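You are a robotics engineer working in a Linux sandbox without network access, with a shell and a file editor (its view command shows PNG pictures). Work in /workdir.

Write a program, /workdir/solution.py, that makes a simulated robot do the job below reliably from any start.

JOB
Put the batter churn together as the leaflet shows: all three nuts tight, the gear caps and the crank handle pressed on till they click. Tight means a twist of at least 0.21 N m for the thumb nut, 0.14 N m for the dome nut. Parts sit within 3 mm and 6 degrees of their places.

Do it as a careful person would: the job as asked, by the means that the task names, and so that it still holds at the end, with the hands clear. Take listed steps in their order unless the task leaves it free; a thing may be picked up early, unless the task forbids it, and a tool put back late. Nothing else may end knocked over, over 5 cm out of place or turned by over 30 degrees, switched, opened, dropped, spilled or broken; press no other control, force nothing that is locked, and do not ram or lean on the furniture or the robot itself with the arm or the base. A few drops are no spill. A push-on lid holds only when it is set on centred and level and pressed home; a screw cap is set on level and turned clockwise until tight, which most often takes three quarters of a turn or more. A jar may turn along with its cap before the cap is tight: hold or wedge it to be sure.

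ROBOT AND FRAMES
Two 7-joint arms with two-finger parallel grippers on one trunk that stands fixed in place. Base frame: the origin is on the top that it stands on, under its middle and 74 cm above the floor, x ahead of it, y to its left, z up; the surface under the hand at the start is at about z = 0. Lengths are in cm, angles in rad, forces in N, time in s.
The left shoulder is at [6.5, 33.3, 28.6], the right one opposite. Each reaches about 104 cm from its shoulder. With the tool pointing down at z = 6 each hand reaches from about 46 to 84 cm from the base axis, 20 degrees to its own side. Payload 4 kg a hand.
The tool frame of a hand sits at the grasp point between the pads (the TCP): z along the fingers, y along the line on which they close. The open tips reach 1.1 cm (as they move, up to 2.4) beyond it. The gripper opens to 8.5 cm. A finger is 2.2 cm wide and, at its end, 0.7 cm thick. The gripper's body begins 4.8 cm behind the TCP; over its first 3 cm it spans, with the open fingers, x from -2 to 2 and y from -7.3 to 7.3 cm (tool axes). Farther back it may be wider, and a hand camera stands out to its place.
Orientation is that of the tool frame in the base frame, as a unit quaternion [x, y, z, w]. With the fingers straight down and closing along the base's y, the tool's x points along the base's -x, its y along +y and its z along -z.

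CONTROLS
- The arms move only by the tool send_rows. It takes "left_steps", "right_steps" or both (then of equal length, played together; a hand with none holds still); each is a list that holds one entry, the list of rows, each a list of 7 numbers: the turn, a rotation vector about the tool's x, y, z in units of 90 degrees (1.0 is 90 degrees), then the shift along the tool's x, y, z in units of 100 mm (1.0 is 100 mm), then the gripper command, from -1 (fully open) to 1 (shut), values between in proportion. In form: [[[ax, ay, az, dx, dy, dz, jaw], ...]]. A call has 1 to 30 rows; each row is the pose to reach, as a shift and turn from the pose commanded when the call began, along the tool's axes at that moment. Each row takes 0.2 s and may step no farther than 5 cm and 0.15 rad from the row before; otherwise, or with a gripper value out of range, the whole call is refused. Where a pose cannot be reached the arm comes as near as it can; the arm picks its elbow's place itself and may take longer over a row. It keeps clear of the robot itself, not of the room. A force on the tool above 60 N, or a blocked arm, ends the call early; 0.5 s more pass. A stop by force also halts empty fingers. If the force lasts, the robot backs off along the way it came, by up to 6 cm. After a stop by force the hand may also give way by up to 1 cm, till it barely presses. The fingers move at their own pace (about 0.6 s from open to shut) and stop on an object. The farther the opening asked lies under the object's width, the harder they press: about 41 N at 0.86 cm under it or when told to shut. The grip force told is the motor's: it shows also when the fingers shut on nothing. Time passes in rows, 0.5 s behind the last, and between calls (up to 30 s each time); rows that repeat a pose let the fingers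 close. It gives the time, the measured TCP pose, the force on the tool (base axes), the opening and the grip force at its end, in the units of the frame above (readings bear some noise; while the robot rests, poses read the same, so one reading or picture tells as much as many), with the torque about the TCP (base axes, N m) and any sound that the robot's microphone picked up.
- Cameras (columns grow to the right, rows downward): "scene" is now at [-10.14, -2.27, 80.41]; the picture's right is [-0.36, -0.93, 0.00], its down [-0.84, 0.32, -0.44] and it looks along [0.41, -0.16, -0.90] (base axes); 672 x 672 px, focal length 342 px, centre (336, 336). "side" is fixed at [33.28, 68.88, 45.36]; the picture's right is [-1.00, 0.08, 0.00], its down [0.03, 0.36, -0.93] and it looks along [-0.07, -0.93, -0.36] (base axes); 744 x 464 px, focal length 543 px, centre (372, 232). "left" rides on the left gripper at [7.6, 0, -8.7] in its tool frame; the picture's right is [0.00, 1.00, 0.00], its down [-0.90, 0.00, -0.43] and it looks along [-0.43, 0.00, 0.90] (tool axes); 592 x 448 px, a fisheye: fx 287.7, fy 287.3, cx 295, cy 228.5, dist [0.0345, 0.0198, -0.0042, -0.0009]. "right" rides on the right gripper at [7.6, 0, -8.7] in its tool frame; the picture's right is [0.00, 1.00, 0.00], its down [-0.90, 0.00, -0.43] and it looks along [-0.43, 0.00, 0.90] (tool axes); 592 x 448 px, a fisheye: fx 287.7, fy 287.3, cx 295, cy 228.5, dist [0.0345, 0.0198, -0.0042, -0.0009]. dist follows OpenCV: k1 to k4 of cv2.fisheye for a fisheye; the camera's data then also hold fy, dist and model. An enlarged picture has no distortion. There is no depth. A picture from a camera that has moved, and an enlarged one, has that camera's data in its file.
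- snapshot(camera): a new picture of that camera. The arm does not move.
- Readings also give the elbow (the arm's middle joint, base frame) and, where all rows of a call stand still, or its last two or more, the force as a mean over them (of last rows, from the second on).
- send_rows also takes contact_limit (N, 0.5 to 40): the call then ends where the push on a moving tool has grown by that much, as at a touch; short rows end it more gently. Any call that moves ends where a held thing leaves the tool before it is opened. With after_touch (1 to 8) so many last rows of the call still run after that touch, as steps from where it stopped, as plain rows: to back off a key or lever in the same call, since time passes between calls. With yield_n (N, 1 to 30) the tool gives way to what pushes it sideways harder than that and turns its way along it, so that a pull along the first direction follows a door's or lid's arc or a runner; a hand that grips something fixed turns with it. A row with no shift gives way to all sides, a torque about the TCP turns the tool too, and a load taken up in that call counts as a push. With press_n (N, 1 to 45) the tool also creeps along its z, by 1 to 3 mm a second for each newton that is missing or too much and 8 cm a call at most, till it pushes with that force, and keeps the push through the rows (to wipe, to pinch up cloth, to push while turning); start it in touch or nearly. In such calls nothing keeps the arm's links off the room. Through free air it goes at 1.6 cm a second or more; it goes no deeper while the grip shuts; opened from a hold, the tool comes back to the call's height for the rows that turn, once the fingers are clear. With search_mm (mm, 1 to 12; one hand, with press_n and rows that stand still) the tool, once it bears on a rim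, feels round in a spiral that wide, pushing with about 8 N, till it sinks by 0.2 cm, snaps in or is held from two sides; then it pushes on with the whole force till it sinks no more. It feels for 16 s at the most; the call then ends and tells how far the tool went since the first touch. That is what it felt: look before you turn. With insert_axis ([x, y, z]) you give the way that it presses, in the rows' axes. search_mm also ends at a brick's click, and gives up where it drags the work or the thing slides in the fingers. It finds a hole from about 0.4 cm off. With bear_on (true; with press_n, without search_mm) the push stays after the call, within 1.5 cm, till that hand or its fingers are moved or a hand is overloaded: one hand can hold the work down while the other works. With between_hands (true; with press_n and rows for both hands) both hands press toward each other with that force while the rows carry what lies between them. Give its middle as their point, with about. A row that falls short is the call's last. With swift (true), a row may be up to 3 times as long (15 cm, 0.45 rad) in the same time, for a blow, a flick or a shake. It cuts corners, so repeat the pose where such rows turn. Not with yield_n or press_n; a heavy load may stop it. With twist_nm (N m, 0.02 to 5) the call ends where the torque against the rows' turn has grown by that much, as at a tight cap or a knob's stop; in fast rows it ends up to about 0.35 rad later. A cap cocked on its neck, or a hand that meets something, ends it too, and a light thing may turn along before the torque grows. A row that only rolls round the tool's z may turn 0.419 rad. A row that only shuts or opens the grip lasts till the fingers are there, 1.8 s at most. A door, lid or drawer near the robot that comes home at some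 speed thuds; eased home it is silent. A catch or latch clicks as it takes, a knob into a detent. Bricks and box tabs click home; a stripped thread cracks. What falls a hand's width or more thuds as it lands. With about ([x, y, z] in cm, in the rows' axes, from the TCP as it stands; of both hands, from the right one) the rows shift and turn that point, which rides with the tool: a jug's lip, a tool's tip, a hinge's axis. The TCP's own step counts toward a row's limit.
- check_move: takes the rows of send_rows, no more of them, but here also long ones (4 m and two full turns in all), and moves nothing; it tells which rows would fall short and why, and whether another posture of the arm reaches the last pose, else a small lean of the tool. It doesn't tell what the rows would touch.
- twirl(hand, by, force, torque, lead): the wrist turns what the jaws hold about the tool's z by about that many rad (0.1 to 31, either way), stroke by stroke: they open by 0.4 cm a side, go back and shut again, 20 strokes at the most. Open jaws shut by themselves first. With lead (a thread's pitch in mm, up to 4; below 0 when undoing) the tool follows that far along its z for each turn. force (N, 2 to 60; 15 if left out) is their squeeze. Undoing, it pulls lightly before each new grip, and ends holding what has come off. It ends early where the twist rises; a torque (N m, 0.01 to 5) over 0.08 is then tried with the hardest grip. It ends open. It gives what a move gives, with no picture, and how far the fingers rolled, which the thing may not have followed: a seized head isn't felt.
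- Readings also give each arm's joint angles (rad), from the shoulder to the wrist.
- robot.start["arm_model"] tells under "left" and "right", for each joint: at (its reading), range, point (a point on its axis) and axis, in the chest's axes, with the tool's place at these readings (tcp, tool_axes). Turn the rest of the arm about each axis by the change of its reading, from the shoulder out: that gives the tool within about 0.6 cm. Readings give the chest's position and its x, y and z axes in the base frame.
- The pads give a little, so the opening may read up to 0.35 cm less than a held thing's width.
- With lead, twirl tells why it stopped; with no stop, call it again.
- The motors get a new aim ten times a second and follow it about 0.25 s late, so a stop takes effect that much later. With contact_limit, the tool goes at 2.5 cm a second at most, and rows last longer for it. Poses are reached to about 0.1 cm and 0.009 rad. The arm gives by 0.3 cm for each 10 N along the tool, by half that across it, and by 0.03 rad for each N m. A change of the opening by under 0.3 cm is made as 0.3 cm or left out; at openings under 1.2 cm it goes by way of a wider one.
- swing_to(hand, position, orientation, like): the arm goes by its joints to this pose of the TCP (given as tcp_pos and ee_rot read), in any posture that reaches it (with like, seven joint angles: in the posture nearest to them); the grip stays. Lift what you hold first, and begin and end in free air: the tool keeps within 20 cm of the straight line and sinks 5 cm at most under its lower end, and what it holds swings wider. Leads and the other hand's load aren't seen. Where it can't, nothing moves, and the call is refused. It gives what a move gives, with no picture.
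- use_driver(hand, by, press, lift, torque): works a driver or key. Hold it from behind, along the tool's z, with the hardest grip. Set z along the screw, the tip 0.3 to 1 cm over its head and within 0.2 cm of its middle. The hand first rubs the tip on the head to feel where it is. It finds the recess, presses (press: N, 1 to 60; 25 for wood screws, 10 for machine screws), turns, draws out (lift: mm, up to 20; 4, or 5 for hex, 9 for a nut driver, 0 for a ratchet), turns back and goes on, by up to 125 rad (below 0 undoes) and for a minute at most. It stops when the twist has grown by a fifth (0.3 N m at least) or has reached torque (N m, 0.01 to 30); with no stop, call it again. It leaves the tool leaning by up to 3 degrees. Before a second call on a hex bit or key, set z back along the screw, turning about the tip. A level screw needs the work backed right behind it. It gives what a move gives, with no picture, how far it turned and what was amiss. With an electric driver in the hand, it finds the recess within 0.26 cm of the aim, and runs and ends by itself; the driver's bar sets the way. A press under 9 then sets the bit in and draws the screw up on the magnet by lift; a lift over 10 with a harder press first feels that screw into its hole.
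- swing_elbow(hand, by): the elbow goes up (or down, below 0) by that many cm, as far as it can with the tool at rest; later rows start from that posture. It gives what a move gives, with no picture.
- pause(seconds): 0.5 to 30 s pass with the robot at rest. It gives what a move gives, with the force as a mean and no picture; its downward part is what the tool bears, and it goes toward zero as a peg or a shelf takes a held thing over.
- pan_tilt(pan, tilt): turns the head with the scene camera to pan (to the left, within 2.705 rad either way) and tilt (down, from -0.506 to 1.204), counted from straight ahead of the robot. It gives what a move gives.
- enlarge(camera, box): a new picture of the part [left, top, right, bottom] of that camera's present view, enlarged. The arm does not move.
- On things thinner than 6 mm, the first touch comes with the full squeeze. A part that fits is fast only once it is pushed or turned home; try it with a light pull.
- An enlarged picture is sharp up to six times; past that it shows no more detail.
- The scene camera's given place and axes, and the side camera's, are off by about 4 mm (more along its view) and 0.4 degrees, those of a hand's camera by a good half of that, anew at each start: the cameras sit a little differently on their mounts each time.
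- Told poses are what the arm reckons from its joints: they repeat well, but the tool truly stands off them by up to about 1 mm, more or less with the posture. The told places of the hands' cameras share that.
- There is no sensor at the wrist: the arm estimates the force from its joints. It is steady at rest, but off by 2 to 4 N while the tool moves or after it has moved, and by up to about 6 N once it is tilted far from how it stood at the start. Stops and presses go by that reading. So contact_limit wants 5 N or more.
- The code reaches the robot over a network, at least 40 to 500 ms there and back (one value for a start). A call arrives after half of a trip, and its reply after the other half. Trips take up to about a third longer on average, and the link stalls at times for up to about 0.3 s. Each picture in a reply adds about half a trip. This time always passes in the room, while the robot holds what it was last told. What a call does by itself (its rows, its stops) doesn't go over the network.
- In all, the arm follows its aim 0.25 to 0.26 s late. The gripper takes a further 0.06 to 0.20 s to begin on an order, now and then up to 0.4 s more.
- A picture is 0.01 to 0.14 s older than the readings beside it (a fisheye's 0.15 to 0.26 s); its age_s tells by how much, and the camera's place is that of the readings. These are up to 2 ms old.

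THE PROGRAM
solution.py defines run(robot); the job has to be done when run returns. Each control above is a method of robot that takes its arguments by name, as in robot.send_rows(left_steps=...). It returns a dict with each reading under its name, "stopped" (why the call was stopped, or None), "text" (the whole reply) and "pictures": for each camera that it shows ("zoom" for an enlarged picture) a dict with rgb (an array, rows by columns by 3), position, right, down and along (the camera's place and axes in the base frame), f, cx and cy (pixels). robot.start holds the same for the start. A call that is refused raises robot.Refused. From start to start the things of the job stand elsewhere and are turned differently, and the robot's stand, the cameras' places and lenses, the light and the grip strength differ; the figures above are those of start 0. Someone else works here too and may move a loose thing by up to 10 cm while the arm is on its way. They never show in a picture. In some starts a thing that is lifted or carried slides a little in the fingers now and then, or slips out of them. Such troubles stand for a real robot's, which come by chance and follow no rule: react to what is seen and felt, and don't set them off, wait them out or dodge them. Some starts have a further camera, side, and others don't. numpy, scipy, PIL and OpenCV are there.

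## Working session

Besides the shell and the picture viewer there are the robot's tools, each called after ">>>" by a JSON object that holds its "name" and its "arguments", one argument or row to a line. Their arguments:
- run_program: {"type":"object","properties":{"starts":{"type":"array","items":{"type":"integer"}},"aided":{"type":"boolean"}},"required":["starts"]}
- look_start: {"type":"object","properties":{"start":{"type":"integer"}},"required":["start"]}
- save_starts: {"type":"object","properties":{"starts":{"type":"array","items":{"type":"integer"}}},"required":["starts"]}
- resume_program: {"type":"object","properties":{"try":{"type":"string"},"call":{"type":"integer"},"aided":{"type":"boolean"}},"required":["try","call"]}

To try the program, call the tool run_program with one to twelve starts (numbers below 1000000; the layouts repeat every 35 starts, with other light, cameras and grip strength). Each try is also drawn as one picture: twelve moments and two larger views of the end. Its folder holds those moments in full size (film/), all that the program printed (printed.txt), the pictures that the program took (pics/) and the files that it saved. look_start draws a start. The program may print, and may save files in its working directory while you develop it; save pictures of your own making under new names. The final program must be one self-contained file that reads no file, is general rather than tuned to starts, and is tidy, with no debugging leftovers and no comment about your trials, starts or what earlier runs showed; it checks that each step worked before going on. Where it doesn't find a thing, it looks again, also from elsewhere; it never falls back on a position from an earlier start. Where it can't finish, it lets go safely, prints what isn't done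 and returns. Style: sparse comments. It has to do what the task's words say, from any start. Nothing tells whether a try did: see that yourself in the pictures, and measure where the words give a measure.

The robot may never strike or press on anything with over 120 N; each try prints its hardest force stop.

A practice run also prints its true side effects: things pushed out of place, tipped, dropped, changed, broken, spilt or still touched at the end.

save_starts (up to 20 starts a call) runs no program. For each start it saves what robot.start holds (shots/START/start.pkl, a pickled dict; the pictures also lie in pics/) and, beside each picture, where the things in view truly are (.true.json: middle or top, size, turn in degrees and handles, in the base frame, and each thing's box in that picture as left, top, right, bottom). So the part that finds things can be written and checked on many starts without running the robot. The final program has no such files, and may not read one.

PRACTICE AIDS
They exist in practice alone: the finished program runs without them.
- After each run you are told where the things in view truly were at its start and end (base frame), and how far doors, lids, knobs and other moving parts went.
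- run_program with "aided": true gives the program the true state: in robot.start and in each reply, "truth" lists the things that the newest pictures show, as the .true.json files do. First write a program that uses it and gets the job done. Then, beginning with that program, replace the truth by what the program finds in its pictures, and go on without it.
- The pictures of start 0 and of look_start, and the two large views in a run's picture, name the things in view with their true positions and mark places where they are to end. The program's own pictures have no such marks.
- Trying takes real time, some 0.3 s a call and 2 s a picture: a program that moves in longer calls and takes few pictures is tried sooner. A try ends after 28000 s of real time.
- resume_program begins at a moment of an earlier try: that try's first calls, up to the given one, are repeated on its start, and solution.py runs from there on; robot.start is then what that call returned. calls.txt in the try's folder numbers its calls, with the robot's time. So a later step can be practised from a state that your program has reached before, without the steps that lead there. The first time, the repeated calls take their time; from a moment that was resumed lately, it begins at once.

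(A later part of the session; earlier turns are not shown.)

```bash
cd /workdir; cat src/e_world.py src/f_plan.py
```

```text
# ---------------------------------------------------------------- things

FLAT = (0.5, 0.5, 0.1, 0.004, 0.004, 0.2)
LOOSE = (0.5, 0.5, 0.5, 0.2, 0.2, 0.2)
UPRIGHT_LEANS = (0, 0.15, 0.3, 0.45, 0.6, -0.2, -0.4)


def pinch(width, lowest, lean=0.0):
    """The tool's pose on an upright part, closing along y, with the pads ending at a height."""
    side = 1 if lean >= 0 else -1
    return (shift(-side * (1.1 - 1.15 * abs(lean)), 0, lowest) @ DOWN @ turn(Y, lean)
            @ shift(side * 1.1, 0, -tip_reach(width)))


def turns(count, period=2 * PI):
    return [turn(UP, k * period / count) for k in range(count)]


class Kind:
    """What a thing looks like and how it is held.

    patch: its colour, the middle of that colour and the patch's half sizes. folds: its symmetry about z, 0 if round.
    spots: (x, y, z, radius) of what is worth a close look. hold: the width between the pads and their lowest z.
    """

    def __init__(self, name, shape, patch, folds=0, count=1, spots=None, hold=None, leans=UPRIGHT_LEANS,
                 sides=(np.eye(4),), twins=(), rests=(np.eye(4),), outline=None, spread=FLAT, keyed=True):
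        self.name, self.shape, self.folds, self.count, self.twins = name, shape, folds, count, twins
        self.colour, self.mark, self.size = patch[0], np.array(patch[1], float), patch[2:]
        self.rests, self.rest, self.outline, self.spread = rests, rests[0], outline or shape, spread
        low, high = shape.cloud.min(0), shape.cloud.max(0)
        self.top, self.middle = high[2], (low + high) / 2
        self.radius = np.linalg.norm(shape.cloud - self.middle, axis=1).max()
        self.spots = np.array(spots or [(*self.middle, self.radius + 0.8)], float)
        self.width, self.lowest = hold or (0, 0)
        self.leans, self.sides = leans, sides
        self.keys = folds if keyed else 0
        self.symmetries = turns(self.keys or 24)


def tipped(tilt, height):
    return shift(z=height) @ turn(Y, tilt)


FOOT = Kind("foot", foot_shape(), ("red", (0, 0, 1.2), 13, 7.5), 2, spots=[(x, 0, 11.3, 2.2) for x in (POST_X, -POST_X)])
TRAY = Kind("tray", tray_shape(), ("grey", (0, 0, 0.4), 14.5, 8.3), 2)
RACK = Kind("rack", rack_shape(), ("wood", (0, 0, 4), 12, 2.7), 1)
LEAFLET = Kind("leaflet", leaflet_shape(), ("grey", (0, 0, 0), 15, 21), 1)
BOWL = Kind("bowl", bowl_shape(), ("grey", (0, 0, 5), 8, 7.9), hold=(0.25, 5.2),
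            sides=[shift(0, 7.82, 6.3) @ turn(X, -0.12) @ shift(z=-6.3)])
BRIDGE = Kind("bridge", bridge_shape(), ("red", (0, 0, 0), 12.5, 2.7), 2, hold=(0.8, 2.4), sides=turns(12, PI),
              spots=[(9.2, 0, 0, 4.2), (-9.2, 0, 0, 4.2), (0, 0, 2.5, 5.5)], spread=LOOSE,
              rests=[shift(z=z) @ turn(X, roll) for z, roll in ((1.2, 0), (3, 0), (3, 0.3), (3, -0.3), (3, 0.55), (3, -0.55))])
THUMB_NUT = Kind("thumb nut", thumb_nut_shape(), ("brass", (0, 0, 0.9), 1.3, 1.3), count=2, hold=(2.76, 0.2),
                 twins=turns(4, PI / 12))
WIPER = Kind("wiper", wiper_shape(), ("green", (0, 0, 1.2), 1.1, 1.1), 2, 2, hold=(1.6, 0.25), rests=[shift(z=8.0)],
             spread=(0.5, 0.5, 0.2, 0.03, 0.03, 0.2))
BEATER = Kind("beater", beater_shape() + cage_shape(), ("white", (0, 0, -0.1), 1.4, 1.4), 4, 2, hold=(0.65, 0.85),
              leans=(0, -0.25, 0.25, -0.5, -0.65, -0.8, -0.95), twins=turns(9, PI / 2), outline=beater_shape(),
              spread=LOOSE, keyed=False,
              rests=[tipped(1.52, 1.9), tipped(1.2, 4.4), tipped(0.89, 6.6), tipped(0.1, 9.4)])
SMALL_GEAR = Kind("small gear", small_gear_shape(), ("white", (0, 0, 1.6), 1.2, 1.2), 4, 2, hold=(2.35, 0.3),
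                  sides=turns(8, PI / 2), twins=turns(4, PI / 2))
CAP = Kind("gear cap", cap_shape(), ("black", (0, 0, 0.7), 0.9, 0.9), count=2, hold=(1.6, 0.2))
LARGE_GEAR = Kind("large gear", large_gear_shape(), ("white", (0, 0, 2), 2.1, 2.1), 4, hold=(1.48, 3.5),
                  twins=turns(LARGE_TEETH))
CRANK = Kind("crank arm", crank_shape(), ("red", (3, 0, 0.8), 3.8, 1.3), 1, hold=(3.0, 0.15), sides=turns(2))
DOME_NUT = Kind("dome nut", dome_nut_shape(), ("white", (0, 0, 1.4), 1.2, 1.2), hold=(2.5, 0.2))
HANDLE = Kind("crank handle", handle_shape(), ("black", (0, 0, 2), 1.3, 1.3), hold=(2.45, 1.2))
LARGE = (FOOT, TRAY, BRIDGE, BOWL)
SMALL = (WIPER, CRANK, THUMB_NUT, LARGE_GEAR, SMALL_GEAR, HANDLE, CAP, DOME_NUT, BEATER)


class Thing:
    def __init__(self, kind, pose, score=1.0):
        self.kind, self.pose, self.score, self.fitted = kind, pose, score, False

    @property
    def body(self):
        return self.kind.shape.moved(self.pose)

    @property
    def middle(self):
        return apply(self.pose, self.kind.middle)


class Seat:
    """A part's place on another thing, or on the table.

    entry: how far above that place the part first meets it. spots: where to look, from that place.
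    ways: the turns in which it may go there. play: how far above that place it counts as home.
    """

    def __init__(self, host, offset, entry=0.0, spots=(), marks=None, ways=(np.eye(4),), play=0.3, clicks=False):
        self.host, self.offset, self.entry, self.ways, self.play, self.clicks = host, offset, entry, ways, play, clicks
        self.spots = np.array(spots, float)
        self.marks = marks or host and host.kind.shape.moved(inverse(offset))

    @property
    def pose(self):
        return self.host.pose @ self.offset if self.host else self.offset


def recognise(kind, views, poses, reach, step, cover):
    """The best fit of a kind of thing near any of the poses."""
    fit = locate(kind.outline, views, poses, lattice(reach, step), step, kind.spread, cover)
    if kind.twins and fit.score > 0.15:
        twins = scan(kind.shape, views, [fit.pose @ twin for twin in kind.twins], np.zeros((1, 3)), 0.05, cover)
        fit = max((Fit(kind.shape, views, pose, kind.spread, 0.2, cover) for pose in twins), key=lambda fit: fit.score)
    return fit


class Scene:
    """Where the things and the walls are."""
    SURE, LIKELY = 0.55, 0.4

    def __init__(self):
        self.things = []
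        self.clutter = MAST.cloud[:1]
        self.right_wall = None

    def all(self, kind):
        return [thing for thing in self.things if thing.kind is kind]

    def one(self, kind):
        return next(iter(self.all(kind)), None)

    def loose(self, kind):
        return [thing for thing in self.all(kind) if not thing.fitted]

    def missing(self, kinds=LARGE + SMALL):
        return [kind for kind in kinds if len(self.all(kind)) < kind.count]

    @property
    def walls(self):
        """The x of the far wall, against which the leaflet stands, and the y of the right one."""
        leaflet = self.one(LEAFLET)
        return (leaflet.pose[0, 3] + LEAFLET_DEPTH if leaflet else 66.0), self.right_wall or -42.0

    def floor(self, point):
        tray = self.one(TRAY)
        return TRAY_TOP if tray and (abs(apply(inverse(tray.pose), point)[:2]) < TRAY.size).all() else 0.0

    def points(self, without):
        return np.concatenate([MAST.cloud[:1]] + [apply(thing.pose, thing.kind.shape.cloud)
                                                for thing in self.things if thing not in without])

    def cover(self, without=(), near=None):
        things = [thing for thing in self.things if thing not in without]
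        if near is not None:
            things = [thing for thing in things if apart(thing.middle, near) < thing.kind.radius + 14]
        cover = Shape()
        cover.solids = [planes for thing in things for planes in thing.body.solids]
        return cover

    def note(self, kind, fit):
        """Takes in a find, unless better ones already account for its place or its kind."""
        found = Thing(kind, fit.pose, fit.score)
        rivals = [thing for thing in self.things if not thing.fitted and np.linalg.norm(thing.middle - found.middle) < 2.0]
        if not rivals and len(self.all(kind)) >= kind.count:
            rivals = [min(self.all(kind), key=lambda thing: thing.score + thing.fitted)]
        if fit.score > self.LIKELY and all(thing.score < fit.score and not thing.fitted for thing in rivals):
            self.things = [thing for thing in self.things if thing not in rivals]
            if len(self.all(kind)) < kind.count:
                self.things.append(found)

    def unexplained(self, chart):
        """The cells of a map that lie on the table and show no thing already known for sure."""
        far, right = self.walls
        points = chart.POINTS[::2, ::2]
        known = self.cover([thing for thing in self.things if thing.score < self.SURE and thing.kind in SMALL or thing.kind is RACK])
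        free = ~known.hides(points.reshape(-1, 3) * (1, 1, 0.6), chart.view.eye, -0.3).reshape(points.shape[:2])
        free &= (points[..., 0] < far + 3) & (points[..., 1] > (self.right_wall or -88) + 0.5)
        free &= points[..., 1] < (right + 119 if self.right_wall else 88)
        return cv2.resize(free.astype(np.uint8), chart.valid.shape[::-1], interpolation=cv2.INTER_NEAREST) > 0

    def guesses(self, kind, patch, eye):
        """Poses in which a kind of thing would show as this patch."""
        if kind.size[0] > 1.5 * kind.size[1]:
            yaws = [yaw_of(patch) + k * PI + swing for k in range(2 // kind.folds) for swing in (-0.06, 0, 0.06)]
        elif kind is BEATER:
            yaws = np.arange(24) * PI / 12
        else:
            yaws = np.arange(0, 2 * PI / kind.folds, 0.2) if kind.folds else [0.0]
        poses, sight = [], patch[:3, 3] - eye
        for rest, yaw in itertools.product(kind.rests, yaws):
            pose = upright((0, 0, self.floor(patch[:3, 3]) * (kind in SMALL and kind is not WIPER)), yaw) @ rest
            mark = apply(pose, kind.mark)
            poses.append(frame(eye + sight * (mark[2] - eye[2]) / sight[2] - mark) @ pose)
        return poses

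    def find_large(self, chart, views):
        self.right_wall = self.right_wall or chart.right_edge()
        leaflet = self.one(LEAFLET)
        if not leaflet or leaflet.score < self.SURE:
            poses = [upright((51, y, 0), yaw) for y in range(-40, 41, 10) for yaw in (-0.08, -0.04, 0, 0.04, 0.08)]
            fit = locate(LEAFLET.shape, views, poses, lattice(7, 0.7), 0.7, FLAT, keep=5)
            if fit.count > 55:
                self.note(LEAFLET, fit)
        for kind in LARGE:
            for thing in self.all(kind):
                if not thing.fitted and len(views) > 1:
                    fit = recognise(kind, views, [thing.pose], 0.8, 0.4, self.cover([thing]))
                    thing.pose = fit.pose if fit.score > self.LIKELY else thing.pose
            if not self.all(kind):
                for patch in chart.patches(kind.colour, *kind.size, self.unexplained(chart))[:3]:
                    fit = recognise(kind, views, self.guesses(kind, patch, chart.view.eye), 2.5, 0.5, self.cover())
                    dbg('  large', kind.name, patch[:2, 3], round(fit.score, 2), fit.count)
                    if fit.count > 45:
                        self.note(kind, fit)
        if self.loose(BRIDGE) and len(self.clutter) == 1:
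            around = lattice(16, 2)
            self.clutter = around[np.linalg.norm(around, axis=1) < 16.5] + self.one(BRIDGE).middle * (1, 1, 0)

    def find_small(self, chart, hand):
        view, close_ups = chart.view, []
        chart.tray = (abs(apply(inverse(self.one(TRAY).pose), chart.POINTS)[..., :2]) < np.add(TRAY.size, 0.2)).all(-1)
        for kind in SMALL:
            if sum(thing.score > self.SURE for thing in self.all(kind)) == kind.count:
                continue
            for patch in chart.patches(kind.colour, *kind.size, self.unexplained(chart))[:kind.count + 7]:
                if np.linalg.norm(patch[:3, 3] - view.eye) > 68:
                    continue
                ball = patch[:3, 3] + kind.radius * np.r_[np.eye(3), -np.eye(3)] * (1, 1, 0)
                close_up = next((other for other in close_ups if other.shows(ball).all()), None)
                if close_up is None:
                    close_up = hand.look(patch[:3, 3], kind.radius + 3)
                    close_ups.append(close_up)
                cover = self.cover([thing for thing in self.things if thing.kind in SMALL], patch[:3, 3])
                fit = recognise(kind, [close_up], self.guesses(kind, patch, view.eye), 1.0, 0.25, cover)
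                dbg('  small', kind.name, patch[:2, 3], round(fit.score, 2), fit.count)
                self.note(kind, fit)
                if sum(thing.score > self.SURE for thing in self.all(kind)) == kind.count:
                    break
            if kind is WIPER and not self.one(RACK):
                poses = [upright(wiper.pose[:3, 3] * (1, 1, 0), yaw_of(wiper.pose) + flip + swing) @ shift(-slot)
                         for wiper in self.all(WIPER) for flip in (0, PI) for swing in (-0.1, 0, 0.1) for slot in (4.85, 10.35)]
                if poses:
                    self.note(RACK, recognise(RACK, [view], poses, 1.0, 0.5, self.cover()))


# ---------------------------------------------------------------- planning

SHELF_DEPTH, SHELF_LOW, SHELF_HIGH = 25.0, 68.5, 105.0
CORNERS = np.array(list(itertools.product((0, 1), repeat=3)))


def thinned(points, cell):
    return points[np.unique(np.round(points / cell), axis=0, return_index=True)[1]]


class Space:
    """What one arm has to keep clear of."""

    def __init__(self, scene, hand, without=(), other_joints=None):
        self.hand, self.linkage = hand, hand.linkage
        other = hand.other.linkage.shape(hand.other.joints if other_joints is None else other_joints)
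        self.things = scene.points([*without, hand.load])
        self.bulk = np.concatenate([other.cloud, MAST.cloud])
        self.coarse = np.concatenate([thinned(self.things, 2.0), self.bulk])
        self.tree = cKDTree(np.concatenate([self.things, self.bulk]))
        self.tray = scene.one(TRAY)
        self.far, self.right = scene.walls

    def to_room(self, points):
        shelf = box_distance(points, np.array([self.far - SHELF_DEPTH, -200, SHELF_LOW]), np.array([200, 200, SHELF_HIGH]))
        return np.min([shelf, self.far - points[:, 0], points[:, 1] - self.right], 0)

    def to_table(self, points):
        heights = points[:, 2]
        if self.tray:
            half = np.array([*TRAY.size, TRAY_TOP])
            heights = np.minimum(heights, box_distance(apply(inverse(self.tray.pose), points), -half, half))
        return heights.min()

    def way_out(self, points):
        """How far these points have to rise to be clear of what is round them."""
        around = cKDTree(points[:, :2]).query(self.things[:, :2], distance_upper_bound=1.5)[0] < 1.5
        return max(4.5, self.things[around, 2].max(initial=0) + 1.5 - points[:, 2].min())

    def gap(self, joints, opening, tool=None, load=None):
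        """The least room round the hand, the arm and the points of a load; bulky things are given more."""
        links = self.linkage.links(joints)
        tool = self.linkage.forward(joints)[0] if tool is None else tool
        boxes, local = hand_boxes(opening), inverse(tool)
        corners = np.where(CORNERS[:, None], boxes[:, 1], boxes[:, 0]).reshape(-1, 3)
        corners = apply(tool, np.r_[corners, corners * (1, -1, 1)])
        gaps = [self.to_room(corners).min() - 0.7, self.to_table(corners) + 0.3]
        centre = apply(tool, (1, 0, -7))
        for points, extra in ((self.things, 0), (self.bulk, 1.5)):
            near = apply(local, points[((points - centre) ** 2).sum(1) < 15.5 ** 2])
            if len(near):
                near[:, 1] = abs(near[:, 1])
                gaps.append(box_distance(near[:, None], boxes[:, 0], boxes[:, 1]).min() - extra)
        for a, b, radius in links[1:]:
            line = a + np.linspace(0.15, 1, 8)[:, None] * (b - a)
            gaps += [link_distance(self.coarse, a, b).min() - radius - 1.2, self.to_room(line).min() - radius - 0.8]
        front = np.r_[corners, [links[3][0], links[3][1]]]
        body = np.r_[np.zeros(len(corners)), links[3][2], links[3][2]]
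        if load is not None:
            load = apply(tool, load)
            gaps += [self.tree.query(load)[0].min(), self.to_table(load) + 0.3, self.to_room(load).min() - 0.7]
            front, body = np.r_[front, load], np.r_[body, np.zeros(len(load))]
        gaps += [(link_distance(front, a, b) - body).min() - radius - 1.5 for a, b, radius in links[:2]]
        return min(gaps)

    def reach(self, tool, opening, load=None):
        """The joint angles for a tool pose and the room there; no room if it is out of reach."""
        joints = self.linkage.solve(tool)
        return (None, -9.0) if joints is None else (joints, self.gap(joints, opening, tool, load))

    def straight(self, a, b, opening, load=None):
        way = six_of(inverse(a) @ b)
        count = int(np.linalg.norm(way[:3]) / 1.5) + 2
        return min(self.reach(a @ twist(way * share), opening, load)[1] for share in np.linspace(0, 1, count))

    def passable(self, a, b, opening, load):
        count = int(abs((b - a) * (1.5, 1.5, 1.5, 1.5, 1, 1, 0.4)).max() / 0.06) + 3
        ends = [self.gap(joints, opening, load=load) for joints in (a, b)]
        for k in sorted(range(1, count), key=lambda k: k % 4):
            wanted = min(1.8, ends[0] - 0.15 + 0.25 * (k - 1), ends[1] - 0.15 + 0.25 * (count - 1 - k))
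            if self.gap(a + (b - a) * k / count, opening, load=load) < wanted:
                return False
        return True

    def route(self, start, goal, opening, load):
        """Postures that lead from one to another in free air."""
        def raised(joints):
            tool = self.linkage.forward(joints)[0]
            inward = unit((self.linkage.shoulder + 28 * X - tool[:3, 3]) * (1, 1, 0))
            for rise, draw in ((6, 0), (12, 0), (20, 0), (8, 10), (16, 12), (26, 8), (0, 14)):
                yield frame(min(rise, max(0, 36 - tool[2, 3])) * UP + draw * inward) @ tool

        poses = [*raised(start), *raised(goal)]
        for angle, radius, z in itertools.product((-0.9, -0.45, 0, 0.45, 0.9), (26, 36), (30, 38)):
            yaw = angle - (start[6] + goal[6]) / 2 * self.linkage.signs[6]
            poses.append(upright(self.linkage.shoulder * (1, 1, 0) + radius * heading(angle) + z * UP, yaw) @ DOWN)
        nodes = [start, goal] + [joints for joints, gap in (self.reach(pose, opening, load) for pose in poses) if gap > 1.8]
        cost = np.array([[np.linalg.norm(a - b) + 0.3 for b in nodes] for a in nodes])
        checked = set()
        for _ in range(150):
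            before = dijkstra(cost, indices=1, return_predecessors=True)[1]
            if before[0] < 0:
                break
            path = [0]
            while path[-1] != 1:
                path.append(before[path[-1]])
            for i, j in zip(path, path[1:]):
                if (i, j) not in checked and not self.passable(nodes[i], nodes[j], opening, load):
                    cost[i, j] = cost[j, i] = np.inf
                    break
                checked.add((i, j))
            else:
                return [nodes[k] for k in path[1:]]
        raise Trouble("there is no free way for the arm")
```

```bash
cd /workdir; cat src/g_robot.py src/i_run.py src/z_debug.py lib.py lg.sh ed.py
```

```text
# ---------------------------------------------------------------- getting about and looking round

class Worker:
    def __init__(self, robot):
        readings = dict(robot.start)
        self.left, self.right = self.hands = [Hand(robot, side, readings) for side in ("left", "right")]
        self.left.other, self.right.other = self.right, self.left
        self.scene = Scene()
        self.failures, self.dice = 0, np.random.default_rng(0)

    def chance(self):
        """A random cost, so that a step that has failed is next tried in another way."""
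        return 0.4 * min(self.failures, 3) * self.dice.random()

    def travel(self, hand, target):
        goal = hand.linkage.solve(target)
        if goal is None:
            raise Trouble("a pose is out of reach")
        for stop in Space(self.scene, hand).route(hand.joints, goal, hand.opening, hand.load_points):
            start, done = hand.joints, 0.0
            stride = 1 / (int(abs(stop - start)[:6].max() / 1.1) + 1)
            while done < 0.999:
                joints = start + (stop - start) * (done + stride)
                if hand.swing(target if stop is goal and done + stride > 0.999 else hand.linkage.forward(joints)[0], joints):
                    done += stride
                elif stride < 0.05:
                    raise Trouble("the arm finds no way")
                else:
                    stride /= 2

    def parking(self, hand):
        """The pose, as far out as the wall lets it, in which an arm waits."""
        outward = 1 if hand is self.left else -1
        space = Space(self.scene, hand)
        for angle in np.arange(1.2, -0.4, -0.15) * outward:
            pose = upright(hand.linkage.shoulder * (1, 1, 0) + 25 * heading(angle) + 35 * UP, angle) @ DOWN
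            corners = apply(pose, [(x, y, -8) for x in (-6, 10) for y in (-7.3, 7.3)])
            if space.to_room(corners).min() > 3:
                break
        return pose

    def park(self, hand):
        pose = self.parking(hand)
        if np.linalg.norm(hand.pose[:3, 3] - pose[:3, 3]) > 2:
            self.travel(hand, pose)

    def draw_back(self):
        """Brings both hands out from under the shelf, without rising."""
        for hand in self.hands:
            if hand.pose[0, 3] > 33:
                hand.move(shift(32 - hand.pose[0, 3]) @ hand.pose)

    def lookouts(self, place):
        """Poses from which to look over the table; those round a place come first."""
        places = [(self.left, 30, 32, 0.2), (self.left, 31, 10, -0.1), (self.right, 30, -30, 0.0), (self.right, 32, -48, -0.3),
                  (self.right, 30, -29, 1.4), (self.right, 44, -30, -0.2), (self.right, 46, -58, 0.3), (self.right, 18, -60, -1.4),
                  (self.right, 30, -14, 2.4), (self.left, 30, 46, -1.0), (self.left, 30, 12, -2.4), (self.left, 42, 34, 0.5)]
        if place is not None:
            hand = min(self.hands, key=lambda hand: abs(apart(hand.linkage.shoulder, place) - 38) + 0.3 * apart(hand.pose[:3, 3], place))
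            bearing = np.arctan2(*(place - hand.linkage.shoulder)[1::-1])
            places = ([(hand, *(place - 7 * heading(bearing + yaw))[:2], bearing + yaw) for yaw in (0, 1.6, -1.6)]
                      + sorted(places, key=lambda lookout: apart(lookout[1:3], place)))
        for hand, x, y, yaw in places:
            for z in (34, 29, 25):
                pose = upright((x, y, z), yaw) @ DOWN @ turn(Y, 0.25)
                if Space(self.scene, hand, other_joints=hand.other.linkage.solve(self.parking(hand.other))).reach(pose, 8.5)[1] > 1:
                    yield hand, pose
                    break

    def explore(self, kind, place=None):
        """Looks over the table from one place after another till all things are known, or at least one of this kind."""
        views, scene = [], self.scene
        for hand, pose in self.lookouts(place):
            if place is not None or Space(scene, hand).reach(pose, 8.5)[1] < 6:
                self.park(hand.other)
            self.travel(hand, pose)
            if hand.opening < 8:
                hand.open(8.5)
            views.append(hand.glance())
            chart = Map(views[-1])
            scene.find_large(chart, views)
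            if scene.one(TRAY):
                scene.find_small(chart, hand)
            doubtful = [thing for thing in scene.things if thing.kind in SMALL and thing.score < Scene.SURE]
            dbg('vantage', len(views), 'missing', [k.name for k in scene.missing()], 'doubtful', [t.kind.name for t in doubtful])
            if scene.right_wall and not scene.missing() and (not doubtful or len(views) > 4):
                return
        if not scene.loose(kind):
            raise Trouble(f"no {kind.name} is to be seen")

    def search(self, lost):
        """Forgets the loose things round a lost one and finds them anew."""
        stale = [thing for thing in self.scene.things if not thing.fitted and thing.kind is not LEAFLET
                 and apart(thing.middle, lost.middle) < 14 + thing.kind.radius]
        self.scene.things = [thing for thing in self.scene.things if thing not in stale]
        self.explore(lost.kind, lost.middle)

    def calibrate(self, hand):
        """Finds how the camera sits on the hand, by turning the hand over the foot."""
        self.park(hand.other)
        foot, base = self.scene.one(FOOT), hand.linkage.shoulder * (1, 1, 0)
        out = foot.pose[:3, 3] - base
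        place = base + unit(out) * np.clip(np.linalg.norm(out), 26, 58) + 25 * UP
        bearing, aside = np.arctan2(out[1], out[0]), np.cross(UP, unit(out))
        stations = []
        for roll, step in ((-2.2, 0), (-0.75, 0), (0.75, 0), (2.2, 0), (1.6, 7)):
            poses = [upright(place + side * step * aside, bearing + roll) @ DOWN for side in (1, -1)]
            self.travel(hand, max(poses, key=lambda pose: Space(self.scene, hand).reach(pose, hand.opening)[1]))
            views = [hand.glance()]
            coarse = recognise(FOOT, views, [foot.pose], 1.2, 0.3, self.scene.cover([foot]))
            if coarse.score < 0.3:
                raise Lost(foot, "is not where it was")
            views += hand.inspect(coarse.pose, FOOT.spots)
            fit = locate(FOOT.shape, views, [coarse.pose], lattice(0.4, 0.1, np.eye(3)), 0.1, (0.5, 0.5, 0.5, 0.01, 0.01, 0.02))
            stations += [(view, fit.pose) for view in views]
        values, start = np.zeros(12), upright(foot.pose[:3, 3] * (1, 1, 0), yaw_of(foot.pose))
        spread = np.array([0.3] * 3 + [0.006] * 3 + [1, 1, 0.005, 0.002, 0.002, 0.05])
        for softness in (3, 1.5, 1):
            found = [matches(FOOT.shape, view, pose, 3 + softness) for view, pose in stations]

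            def misses(values):
                camera, placed = MOUNT @ twist(values[:6]), start @ twist(values[6:])
                return np.concatenate([((view.pixels(apply(inverse(view.tool @ camera) @ placed, points)) - uv) * normal).sum(1)
                                       for (view, _), (points, uv, normal, _) in zip(stations, found)])

            weight = np.concatenate([match[3] for match in found])
            values = solve(misses, values, spread, weight, softness, 6)[0]
            for view, _ in stations:
                view.pose = view.tool @ MOUNT @ twist(values[:6])
            stations = [(view, start @ twist(values[6:])) for view, _ in stations]
        quality = Fit(FOOT.shape, [view for view, _ in stations], stations[0][1], FLAT, 0.1).score
        dbg('calib', hand.side, values[:3], values[3:6] * 1000, 'foot', stations[0][1][:3, 3], 'med', np.median(abs(misses(values))).round(2), 'q', round(quality, 2))
        if quality < 0.5:
            raise Trouble("the views of the foot do not agree")
        hand.mount = MOUNT @ twist(values[:6])
        foot.pose = upright(stations[0][1][:3, 3], yaw_of(stations[0][1]))


# ---------------------------------------------------------------- the job

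TRIES = 7
THREAD_PITCH_MM = 1.5


class Assembler(Handler):
    def clear_hands(self):
        """After a mishap: puts down what is held and gets the fingers out of the things."""
        for hand in self.hands:
            if hand.load:
                self.lift(hand)
                self.set_down(hand)
            elif Space(self.scene, hand).gap(hand.joints, hand.opening) < 1.5:
                hand.open(max(hand.opening, hand.spread))
                hand.move(hand.aim @ shift(z=-4.5), 0.5, contact_limit=15)

    def persist(self, step, *arguments):
        """Does a step, setting things right and trying again when it goes wrong."""
        lost = None
        for self.failures in range(TRIES):
            try:
                if self.failures:
                    self.clear_hands()
                if lost:
                    self.search(lost)
                    lost = None
                return step(*arguments)
            except Trouble as trouble:
                print(f"Trouble: {trouble}")
                dbg('TROUBLE', trouble)
                lost = trouble.thing if isinstance(trouble, Lost) and not trouble.thing.fitted else lost
        raise Trouble(f"it went wrong {TRIES} times")

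    def tighten(self, nut, height, torque):
        """Runs a nut down its thread to that height and tightens it."""
        kind = nut.kind
        plan = Planner(self, nut).plan(nut.pose, None, (0,))
        if not plan:
            raise Trouble(f"no hand reaches the {kind.name} from above")
        dbg('===== tighten', plan.hand.side, round(plan.cost, 2))
        hand, place = plan.hand, nut.pose
        lowest = self.approach(plan)[2, 3] - nut.pose[2, 3] + height
        tight, rolled = False, 0.0
        while not tight and rolled < 55:
            reply = hand.call("twirl", hand=hand.side, by=31, force=15, torque=torque, lead=THREAD_PITCH_MM)
            tight, rolled = "torque asked" in (reply["stopped"] or ""), rolled + max(reply.get("fingers rolled", 0), 5)
            if reply["stopped"] and not tight:
                break
            if not tight and hand.pose[2, 3] < lowest:
                hand.move(raised(hand.pose, lowest - hand.pose[2, 3] + 0.1))
        hand.move(backed(kind, hand.aim) @ shift(z=-1), 0.8)
        seated = upright((*nut.pose[:2, 3], height), yaw_of(nut.pose))
        tries = [raised(seated, z) @ twin for z in np.arange(0, 1, 0.1) for twin in kind.twins or [np.eye(4)]]
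        fit = locate(kind.shape, hand.inspect(seated, kind.spots), tries, np.zeros((1, 3)), 0.08,
                     (0.03, 0.03, 0.2, 0.01, 0.01, 0.1), self.scene.cover([nut]))
        dbg('tightened', tight, round(rolled, 1), round(fit.score, 2), (fit.pose - seated)[:3, 3] * 10)
        nut.pose = upright((*place[:2, 3], max(height, fit.pose[2, 3])), yaw_of(fit.pose))
        if not tight or fit.score > 0.33 and fit.pose[2, 3] > height + HOME:
            raise Trouble(f"the {kind.name} is not tight on its seat")

    def put(self, kind, host, offset, entry, spots, **options):
        part = self.persist(self.fit, kind, Seat(host, offset, entry, spots, **options))
        checkpoint(self, kind.name.replace(' ', '') + str(sum(t.fitted for t in self.scene.all(kind))))
        return part

    def screw_on(self, kind, bridge, x, z, thread, marks, torque):
        nut = self.put(kind, bridge, shift(x, 0, z + thread), 0.35, [(0, 0, -0.2, 1.8)],
                       marks=marks.moved(shift(z=-thread)), play=0.17)
        self.persist(self.tighten, nut, bridge.pose[2, 3] + z, torque)
        checkpoint(self, 'tight' + str(sum(t.fitted for t in self.scene.all(kind))) + kind.name[0])

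    def assemble(self):
        """Follows the leaflet, telling each step when it is done."""
        self.draw_back()
        self.persist(self.explore, FOOT)
        for hand in (self.right, self.left):
            self.persist(self.calibrate, hand)
        foot = self.scene.one(FOOT)
        foot.fitted = True
        checkpoint(self, 'calib')
        yield "foot"
        self.put(BOWL, foot, shift(z=BOWL_Z), 1.0, FOOT.spots - (0, 0, BOWL_Z, 0))
        yield "bowl"
        bridge = self.put(BRIDGE, foot, shift(z=BRIDGE_TOP), 2.3, FOOT.spots - (0, 0, BRIDGE_TOP, 0))
        yield "bridge"
        for x in (POST_X, -POST_X):
            self.screw_on(THUMB_NUT, bridge, x, 0, 0.8, stud_shape(), 0.3)
        yield "thumb nuts"
        for x in (SLOT_X, -SLOT_X):
            self.put(WIPER, bridge, shift(x), 7.4, [(0, 0, 0, 3)])
        yield "wipers"
        beaters = [self.put(BEATER, bridge, shift(x), 8.85, [(0, 0, 0, 3.2)]) for x in (BEATER_X, -BEATER_X)]
        yield "beaters"
        for beater in beaters:
            self.put(SMALL_GEAR, beater, shift(z=GEAR_Z), 2.45, [(0, 0, 1.2, 2.8)])
        yield "small gears"
        for beater in beaters:
            self.put(CAP, beater, shift(z=CAP_Z), 0.65, [(0, 0, 0.3, 1.8)], clicks=True)
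        yield "gear caps"
        gear = self.put(LARGE_GEAR, bridge, shift(z=GEAR_Z), 5.5, [(0, 0, 4.5, 2.5), (0, 0, 0, 2.5)])
        yield "large gear"
        lengthwise = [way for way in turns(4) if abs((inverse(bridge.pose) @ gear.pose @ way)[0, 0]) > 0.7]
        crank = self.put(CRANK, gear, shift(z=CRANK_Z - GEAR_Z), 2.1, [(0, 0, 0.5, 3.2)], ways=lengthwise)
        yield "crank arm"
        self.screw_on(DOME_NUT, bridge, 0, DOME_Z, 0.6, spindle_tip_shape(), 0.2)
        yield "dome nut"
        self.put(HANDLE, crank, shift(CRANK_REACH, 0, CRANK_THICK), 1.4, [(0, 0, 0.7, 2.0)], clicks=True)
        yield "crank handle"

    def withdraw(self):
        self.persist(self.clear_hands)
        for hand in self.hands:
            self.persist(self.park, hand)


STEPS = ["foot", "bowl", "bridge", "thumb nuts", "wipers", "beaters", "small gears", "gear caps", "large gear",
         "crank arm", "dome nut", "crank handle"]


def run(robot):
    assembler, done = Assembler(robot), []
    try:
        for step in assembler.assemble():
            done.append(step)
        print("The churn is assembled.")
    except Trouble as trouble:
        print(f"Stopped, as {trouble}. Not done: {', '.join(step for step in STEPS if step not in done)}.")
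    try:
        assembler.withdraw()
    except Trouble:
        print("The hands could not be parked.")

# ======== development harness (not part of the final file)
import pickle, time, traceback, sys
_L = open('log.txt', 'w'); _T0 = time.time()
np.set_printoptions(precision=2, suppress=True, linewidth=200, legacy='1.25')
def dbg(*a): print(*a, file=_L, flush=True)
class _Spy:
    def __init__(s, robot): s.r = robot; s.start = robot.start; s.Refused = robot.Refused; s.n = 0; s.pics = 0
    def __getattr__(s, name):
        def f(**k):
            side = k.get('hand') or k.get('camera') or ('left' if 'left_steps' in k else 'right' if 'right_steps' in k else '')
            opt = {a: b for a, b in k.items() if a not in ('left_steps', 'right_steps', 'hand', 'camera', 'orientation', 'like', 'position', 'box')}
            try: r = getattr(s.r, name)(**k)
            except s.r.Refused as e:
                dbg('   REFUSED', name, side, k.get('position'), e); raise
            s.n += 1
            extra = [l for l in r['text'].split('\n') if not l.startswith(('time_s', 'left_', 'right_', 'chest', 'head', 'left joints', 'right joints', 'truth'))]
            if name in ('enlarge', 'snapshot'): s.pics += 1; _moves(r); return r
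            if name == 'pause' and not extra: return r
            _moves(r)
            h = side or 'left'; st = k.get(h + '_steps')
            dbg(f"   #{s.n} t{r.get('time_s', 0):.0f} {h[0]} {name[:5]}", f"{len(st[0])}r j{st[0][-1][6]:.2f}" if st else '', opt or '', r.get(h + '_tcp_pos'), 'F', r.get(h + '_force'), 'w', r.get(h + '_grip_width'), r.get(h + '_gripper_force'),
                ('J',r.get(h+'_joint angles'),'T',r.get(h+'_ft_torque')) if name=='twirl' or 'twist_nm' in k else '', ('STOP ' + str(r['stopped']).replace('the force on the tool changed by as much as was asked; the commanded pose now lies on the row\'s line, as far along as the tool got','touch').replace('stopped in ','')) if r['stopped'] else '', ' | '.join(e for e in extra if e != r['stopped'] and not e.startswith('stopped')))
            return r
        return f
_seen=[]; _W=[]
def _moves(r):
    load=[h.pose[:3,3] for w in _W for h in w.hands if h.jaw>0.95 or h.load]
    for t in r.get('truth') or []:
        c=np.array(t['centre']); same=[u for u in _seen if u['name']==t['name']]
        u=min(same,key=lambda u:np.linalg.norm(c-u['centre']),default=None)
        two=t['name'] in ('wire beater','bowl wiper','small gear','gear cap','thumb nut')
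        if u is None or (two and len(same)<2 and np.linalg.norm(c-u['centre'])>3 and any(np.linalg.norm(np.array(v['centre'])-u['centre'])<0.3 for v in r['truth'] if v['name']==t['name'])): _seen.append(dict(t)); continue
        d=np.linalg.norm(c-u['centre'])
        if d>0.16 or abs(t['tilt']-u['tilt'])>1 or abs(wrap(t['yaw']-u['yaw'],360))>1:
            if not any(np.linalg.norm(c-p)<12 and (d>0.5 or np.linalg.norm(c-p)<3) for p in load): dbg('TRUTH',t['name'],u['centre'],u['yaw'],u['tilt'],'->',t['centre'],t['yaw'],t['tilt'])
            u.update(t)
_WI=Worker.__init__
def _wi(s,robot): _WI(s,robot); _W[:]=[s]
Worker.__init__=_wi
_TN={'foot':'churn foot','bowl':'steel mixing bowl','bridge':'churn bridge','wiper':'bowl wiper','beater':'wire beater'}
def report(scene, T):
    for t in scene.things:
        c=[u for u in T if u['name']==_TN.get(t.kind.name,t.kind.name)]; e=''
        if c:
            u=min(c,key=lambda u:np.linalg.norm(u['centre']-t.middle)); e=f"err {t.middle-u['centre']} tilt {np.degrees(tilt_of(t.pose)):.0f}/{u['tilt']} yaw {np.degrees(yaw_of(t.pose)):.0f}/{u['yaw']}"
        dbg(' ',t.kind.name,t.middle.round(1),round(t.score,2),e)
    dbg('walls',scene.walls)
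_pick=[]
_V=View.__init__
def _vi(s,picture,tool,mount,opening,arms=None):
    _V(s,picture,tool,mount,opening,arms); s.raw=(picture,tool,mount,opening); s.n=len(_pick); _pick.append(1)
    if _KEEP:
        import os; os.makedirs('v',exist_ok=True)
        p=dict(picture); p['rgb']=cv2.imencode('.jpg',picture['rgb'],[1,95])[1]; pickle.dump((p,tool,mount,opening,arms and arms.solids),open(f'v/{s.n}.pkl','wb'))
View.__init__=_vi
_KEEP=True
_run = run
def run(robot):
    spy = _Spy(robot)
    global _START
    _START = robot.start
    try: _run(spy)
    except Exception:
        dbg(''.join(l for l in traceback.format_exc().splitlines(True)[-9:] if '^^' not in l)); print(traceback.format_exc().splitlines()[-1])
    dbg('real', round(time.time() - _T0), 'cpu', round(time.process_time()), 'calls', spy.n, 'pics', spy.pics)
_KINDS={k.name:k for k in LARGE+SMALL+(RACK,LEAFLET)}
def checkpoint(w,name):
    r=w.left.robot; dbg('CHECKPOINT',name,'call',r.n,'real',round(time.time()-_T0))
    pickle.dump(([(t.kind.name,t.pose,t.score,t.fitted) for t in w.scene.things],w.scene.right_wall,[(h.mount,h.jaw) for h in w.hands],{k:v for k,v in w.left.readings.items() if k not in('pictures',)},_START,w.scene.clutter),open(f'ck_{name}.pkl','wb'))
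def restore(robot,cls,path):
    things,wall,hands,readings,start,*rest=pickle.load(open('/workdir/runs/'+path,'rb'))
    global _START
    _START=start; robot.start={**start,**readings,**{k:v for k,v in robot.start.items() if k!='pictures'}}
    w=cls(robot); w.scene.right_wall=wall
    if rest: w.scene.clutter=rest[0]
    for n,p,s,f in things: t=Thing(_KINDS[n],p,s); t.fitted=f; w.scene.things.append(t)
    for h,(m,j) in zip(w.hands,hands): h.mount,h.jaw=m,j
    return w
import glob,pickle,json
from PIL import Image
for _f in sorted(glob.glob('/workdir/src/[a-i]_*.py')): exec(compile(open(_f).read(),_f,'exec'))
np.set_printoptions(precision=2,suppress=True,linewidth=170)
from tr import truth
def views_of(run):
    return [(s,View(p,T,MOUNT,8.5),q) for s,p,T,q in pickle.load(open(run+'/survey.pkl','rb'))]
def draw(view,shape,pose,im=None,col=(0,255,255),gain=1.3):
    im=np.clip(view.rgb*gain,0,255).astype(np.uint8) if im is None else im
    for u in view.sight(shape,pose)[1]: cv2.circle(im,(int(u[0]*16),int(u[1]*16)),14,col,-1,cv2.LINE_AA,4)
    return im
def save(ims,cols,w=None,name='m'):
    ims=[cv2.resize(m,(w,int(m.shape[0]*w/m.shape[1])),interpolation=cv2.INTER_AREA) if w else m for m in ims]
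    h=max(m.shape[0] for m in ims); w=max(m.shape[1] for m in ims); W=np.zeros((h*((len(ims)+cols-1)//cols),w*cols,3),np.uint8)
    for i,m in enumerate(ims): W[i//cols*h:i//cols*h+m.shape[0],i%cols*w:i%cols*w+m.shape[1]]=m
    Image.fromarray(W).save(f'/workdir/pics/{name}.png')
def dbg(*a): pass
def V(run,n):
    p,tool,mount,opening,arms=pickle.load(open(f'/workdir/runs/{run}/v/{n}.pkl','rb')); p['rgb']=cv2.imdecode(p['rgb'],1)
    a=Shape(); a.solids=arms or []
    return View(p,tool,mount,opening,a)
def allV(run): 
    import os
    return {n:V(run,n) for n in range(2,len(os.listdir(f'/workdir/runs/{run}/v')))}
def crop(view,shape,pose,r,size=300,gain=1.4,cover=None,at=None):
    c=apply(pose,(shape.cloud.min(0)+shape.cloud.max(0))/2) if at is None else at; u=view.project(c[None])[0]; k=size/2/(r*view.scale(c))
    im=cv2.warpAffine(np.clip(view.rgb*gain,0,255).astype(np.uint8),np.array([[k,0,size/2-k*u[0]],[0,k,size/2-k*u[1]]]),(size,size),flags=cv2.INTER_CUBIC)
    for p in (view.sight(shape,pose,cover)[1]-u)*k+size/2: cv2.circle(im,(int(p[0]*16),int(p[1]*16)),14,(0,255,255),-1,cv2.LINE_AA,4)
    return im
class _R:
    Refused=Exception
def offline(path):
    things,wall,hands,readings,start,*rest=pickle.load(open('/workdir/runs/'+path,'rb'))
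    r=_R(); r.start={**start,**readings}; w=globals().get('Assembler',Handler)(r); w.scene.right_wall=wall
    K={k.name:k for k in LARGE+SMALL+(RACK,LEAFLET)}
    if rest: w.scene.clutter=rest[0]
    for n,p,s,f in things: t=Thing(K[n],p,s); t.fitted=f; w.scene.things.append(t)
    for h,(m,j) in zip(w.hands,hands): h.mount,h.jaw=m,j
    return w
grep -v '^  small\|^  large\|^vantage' /workdir/runs/$1/log.txt | awk '!/^   #/ || /STOP|click|thud|leant|crack|left the/' | sed 's/  */ /g; s/\[ /[/g; s/ \]/]/g' | cut -c1-${2:-170}
def sub(p,a,b,n=1):
    s=open('/workdir/src/'+p).read(); assert a in s,(p,a); assert n==0 or s.count(a)==n,(p,a,s.count(a)); open('/workdir/src/'+p,'w').write(s.replace(a,b))
def between(p,a,b,new):
    s=open('/workdir/src/'+p).read(); i=s.index(a); j=s.index(b,i) if b else len(s); open('/workdir/src/'+p,'w').write(s[:i]+new+s[j:])
```

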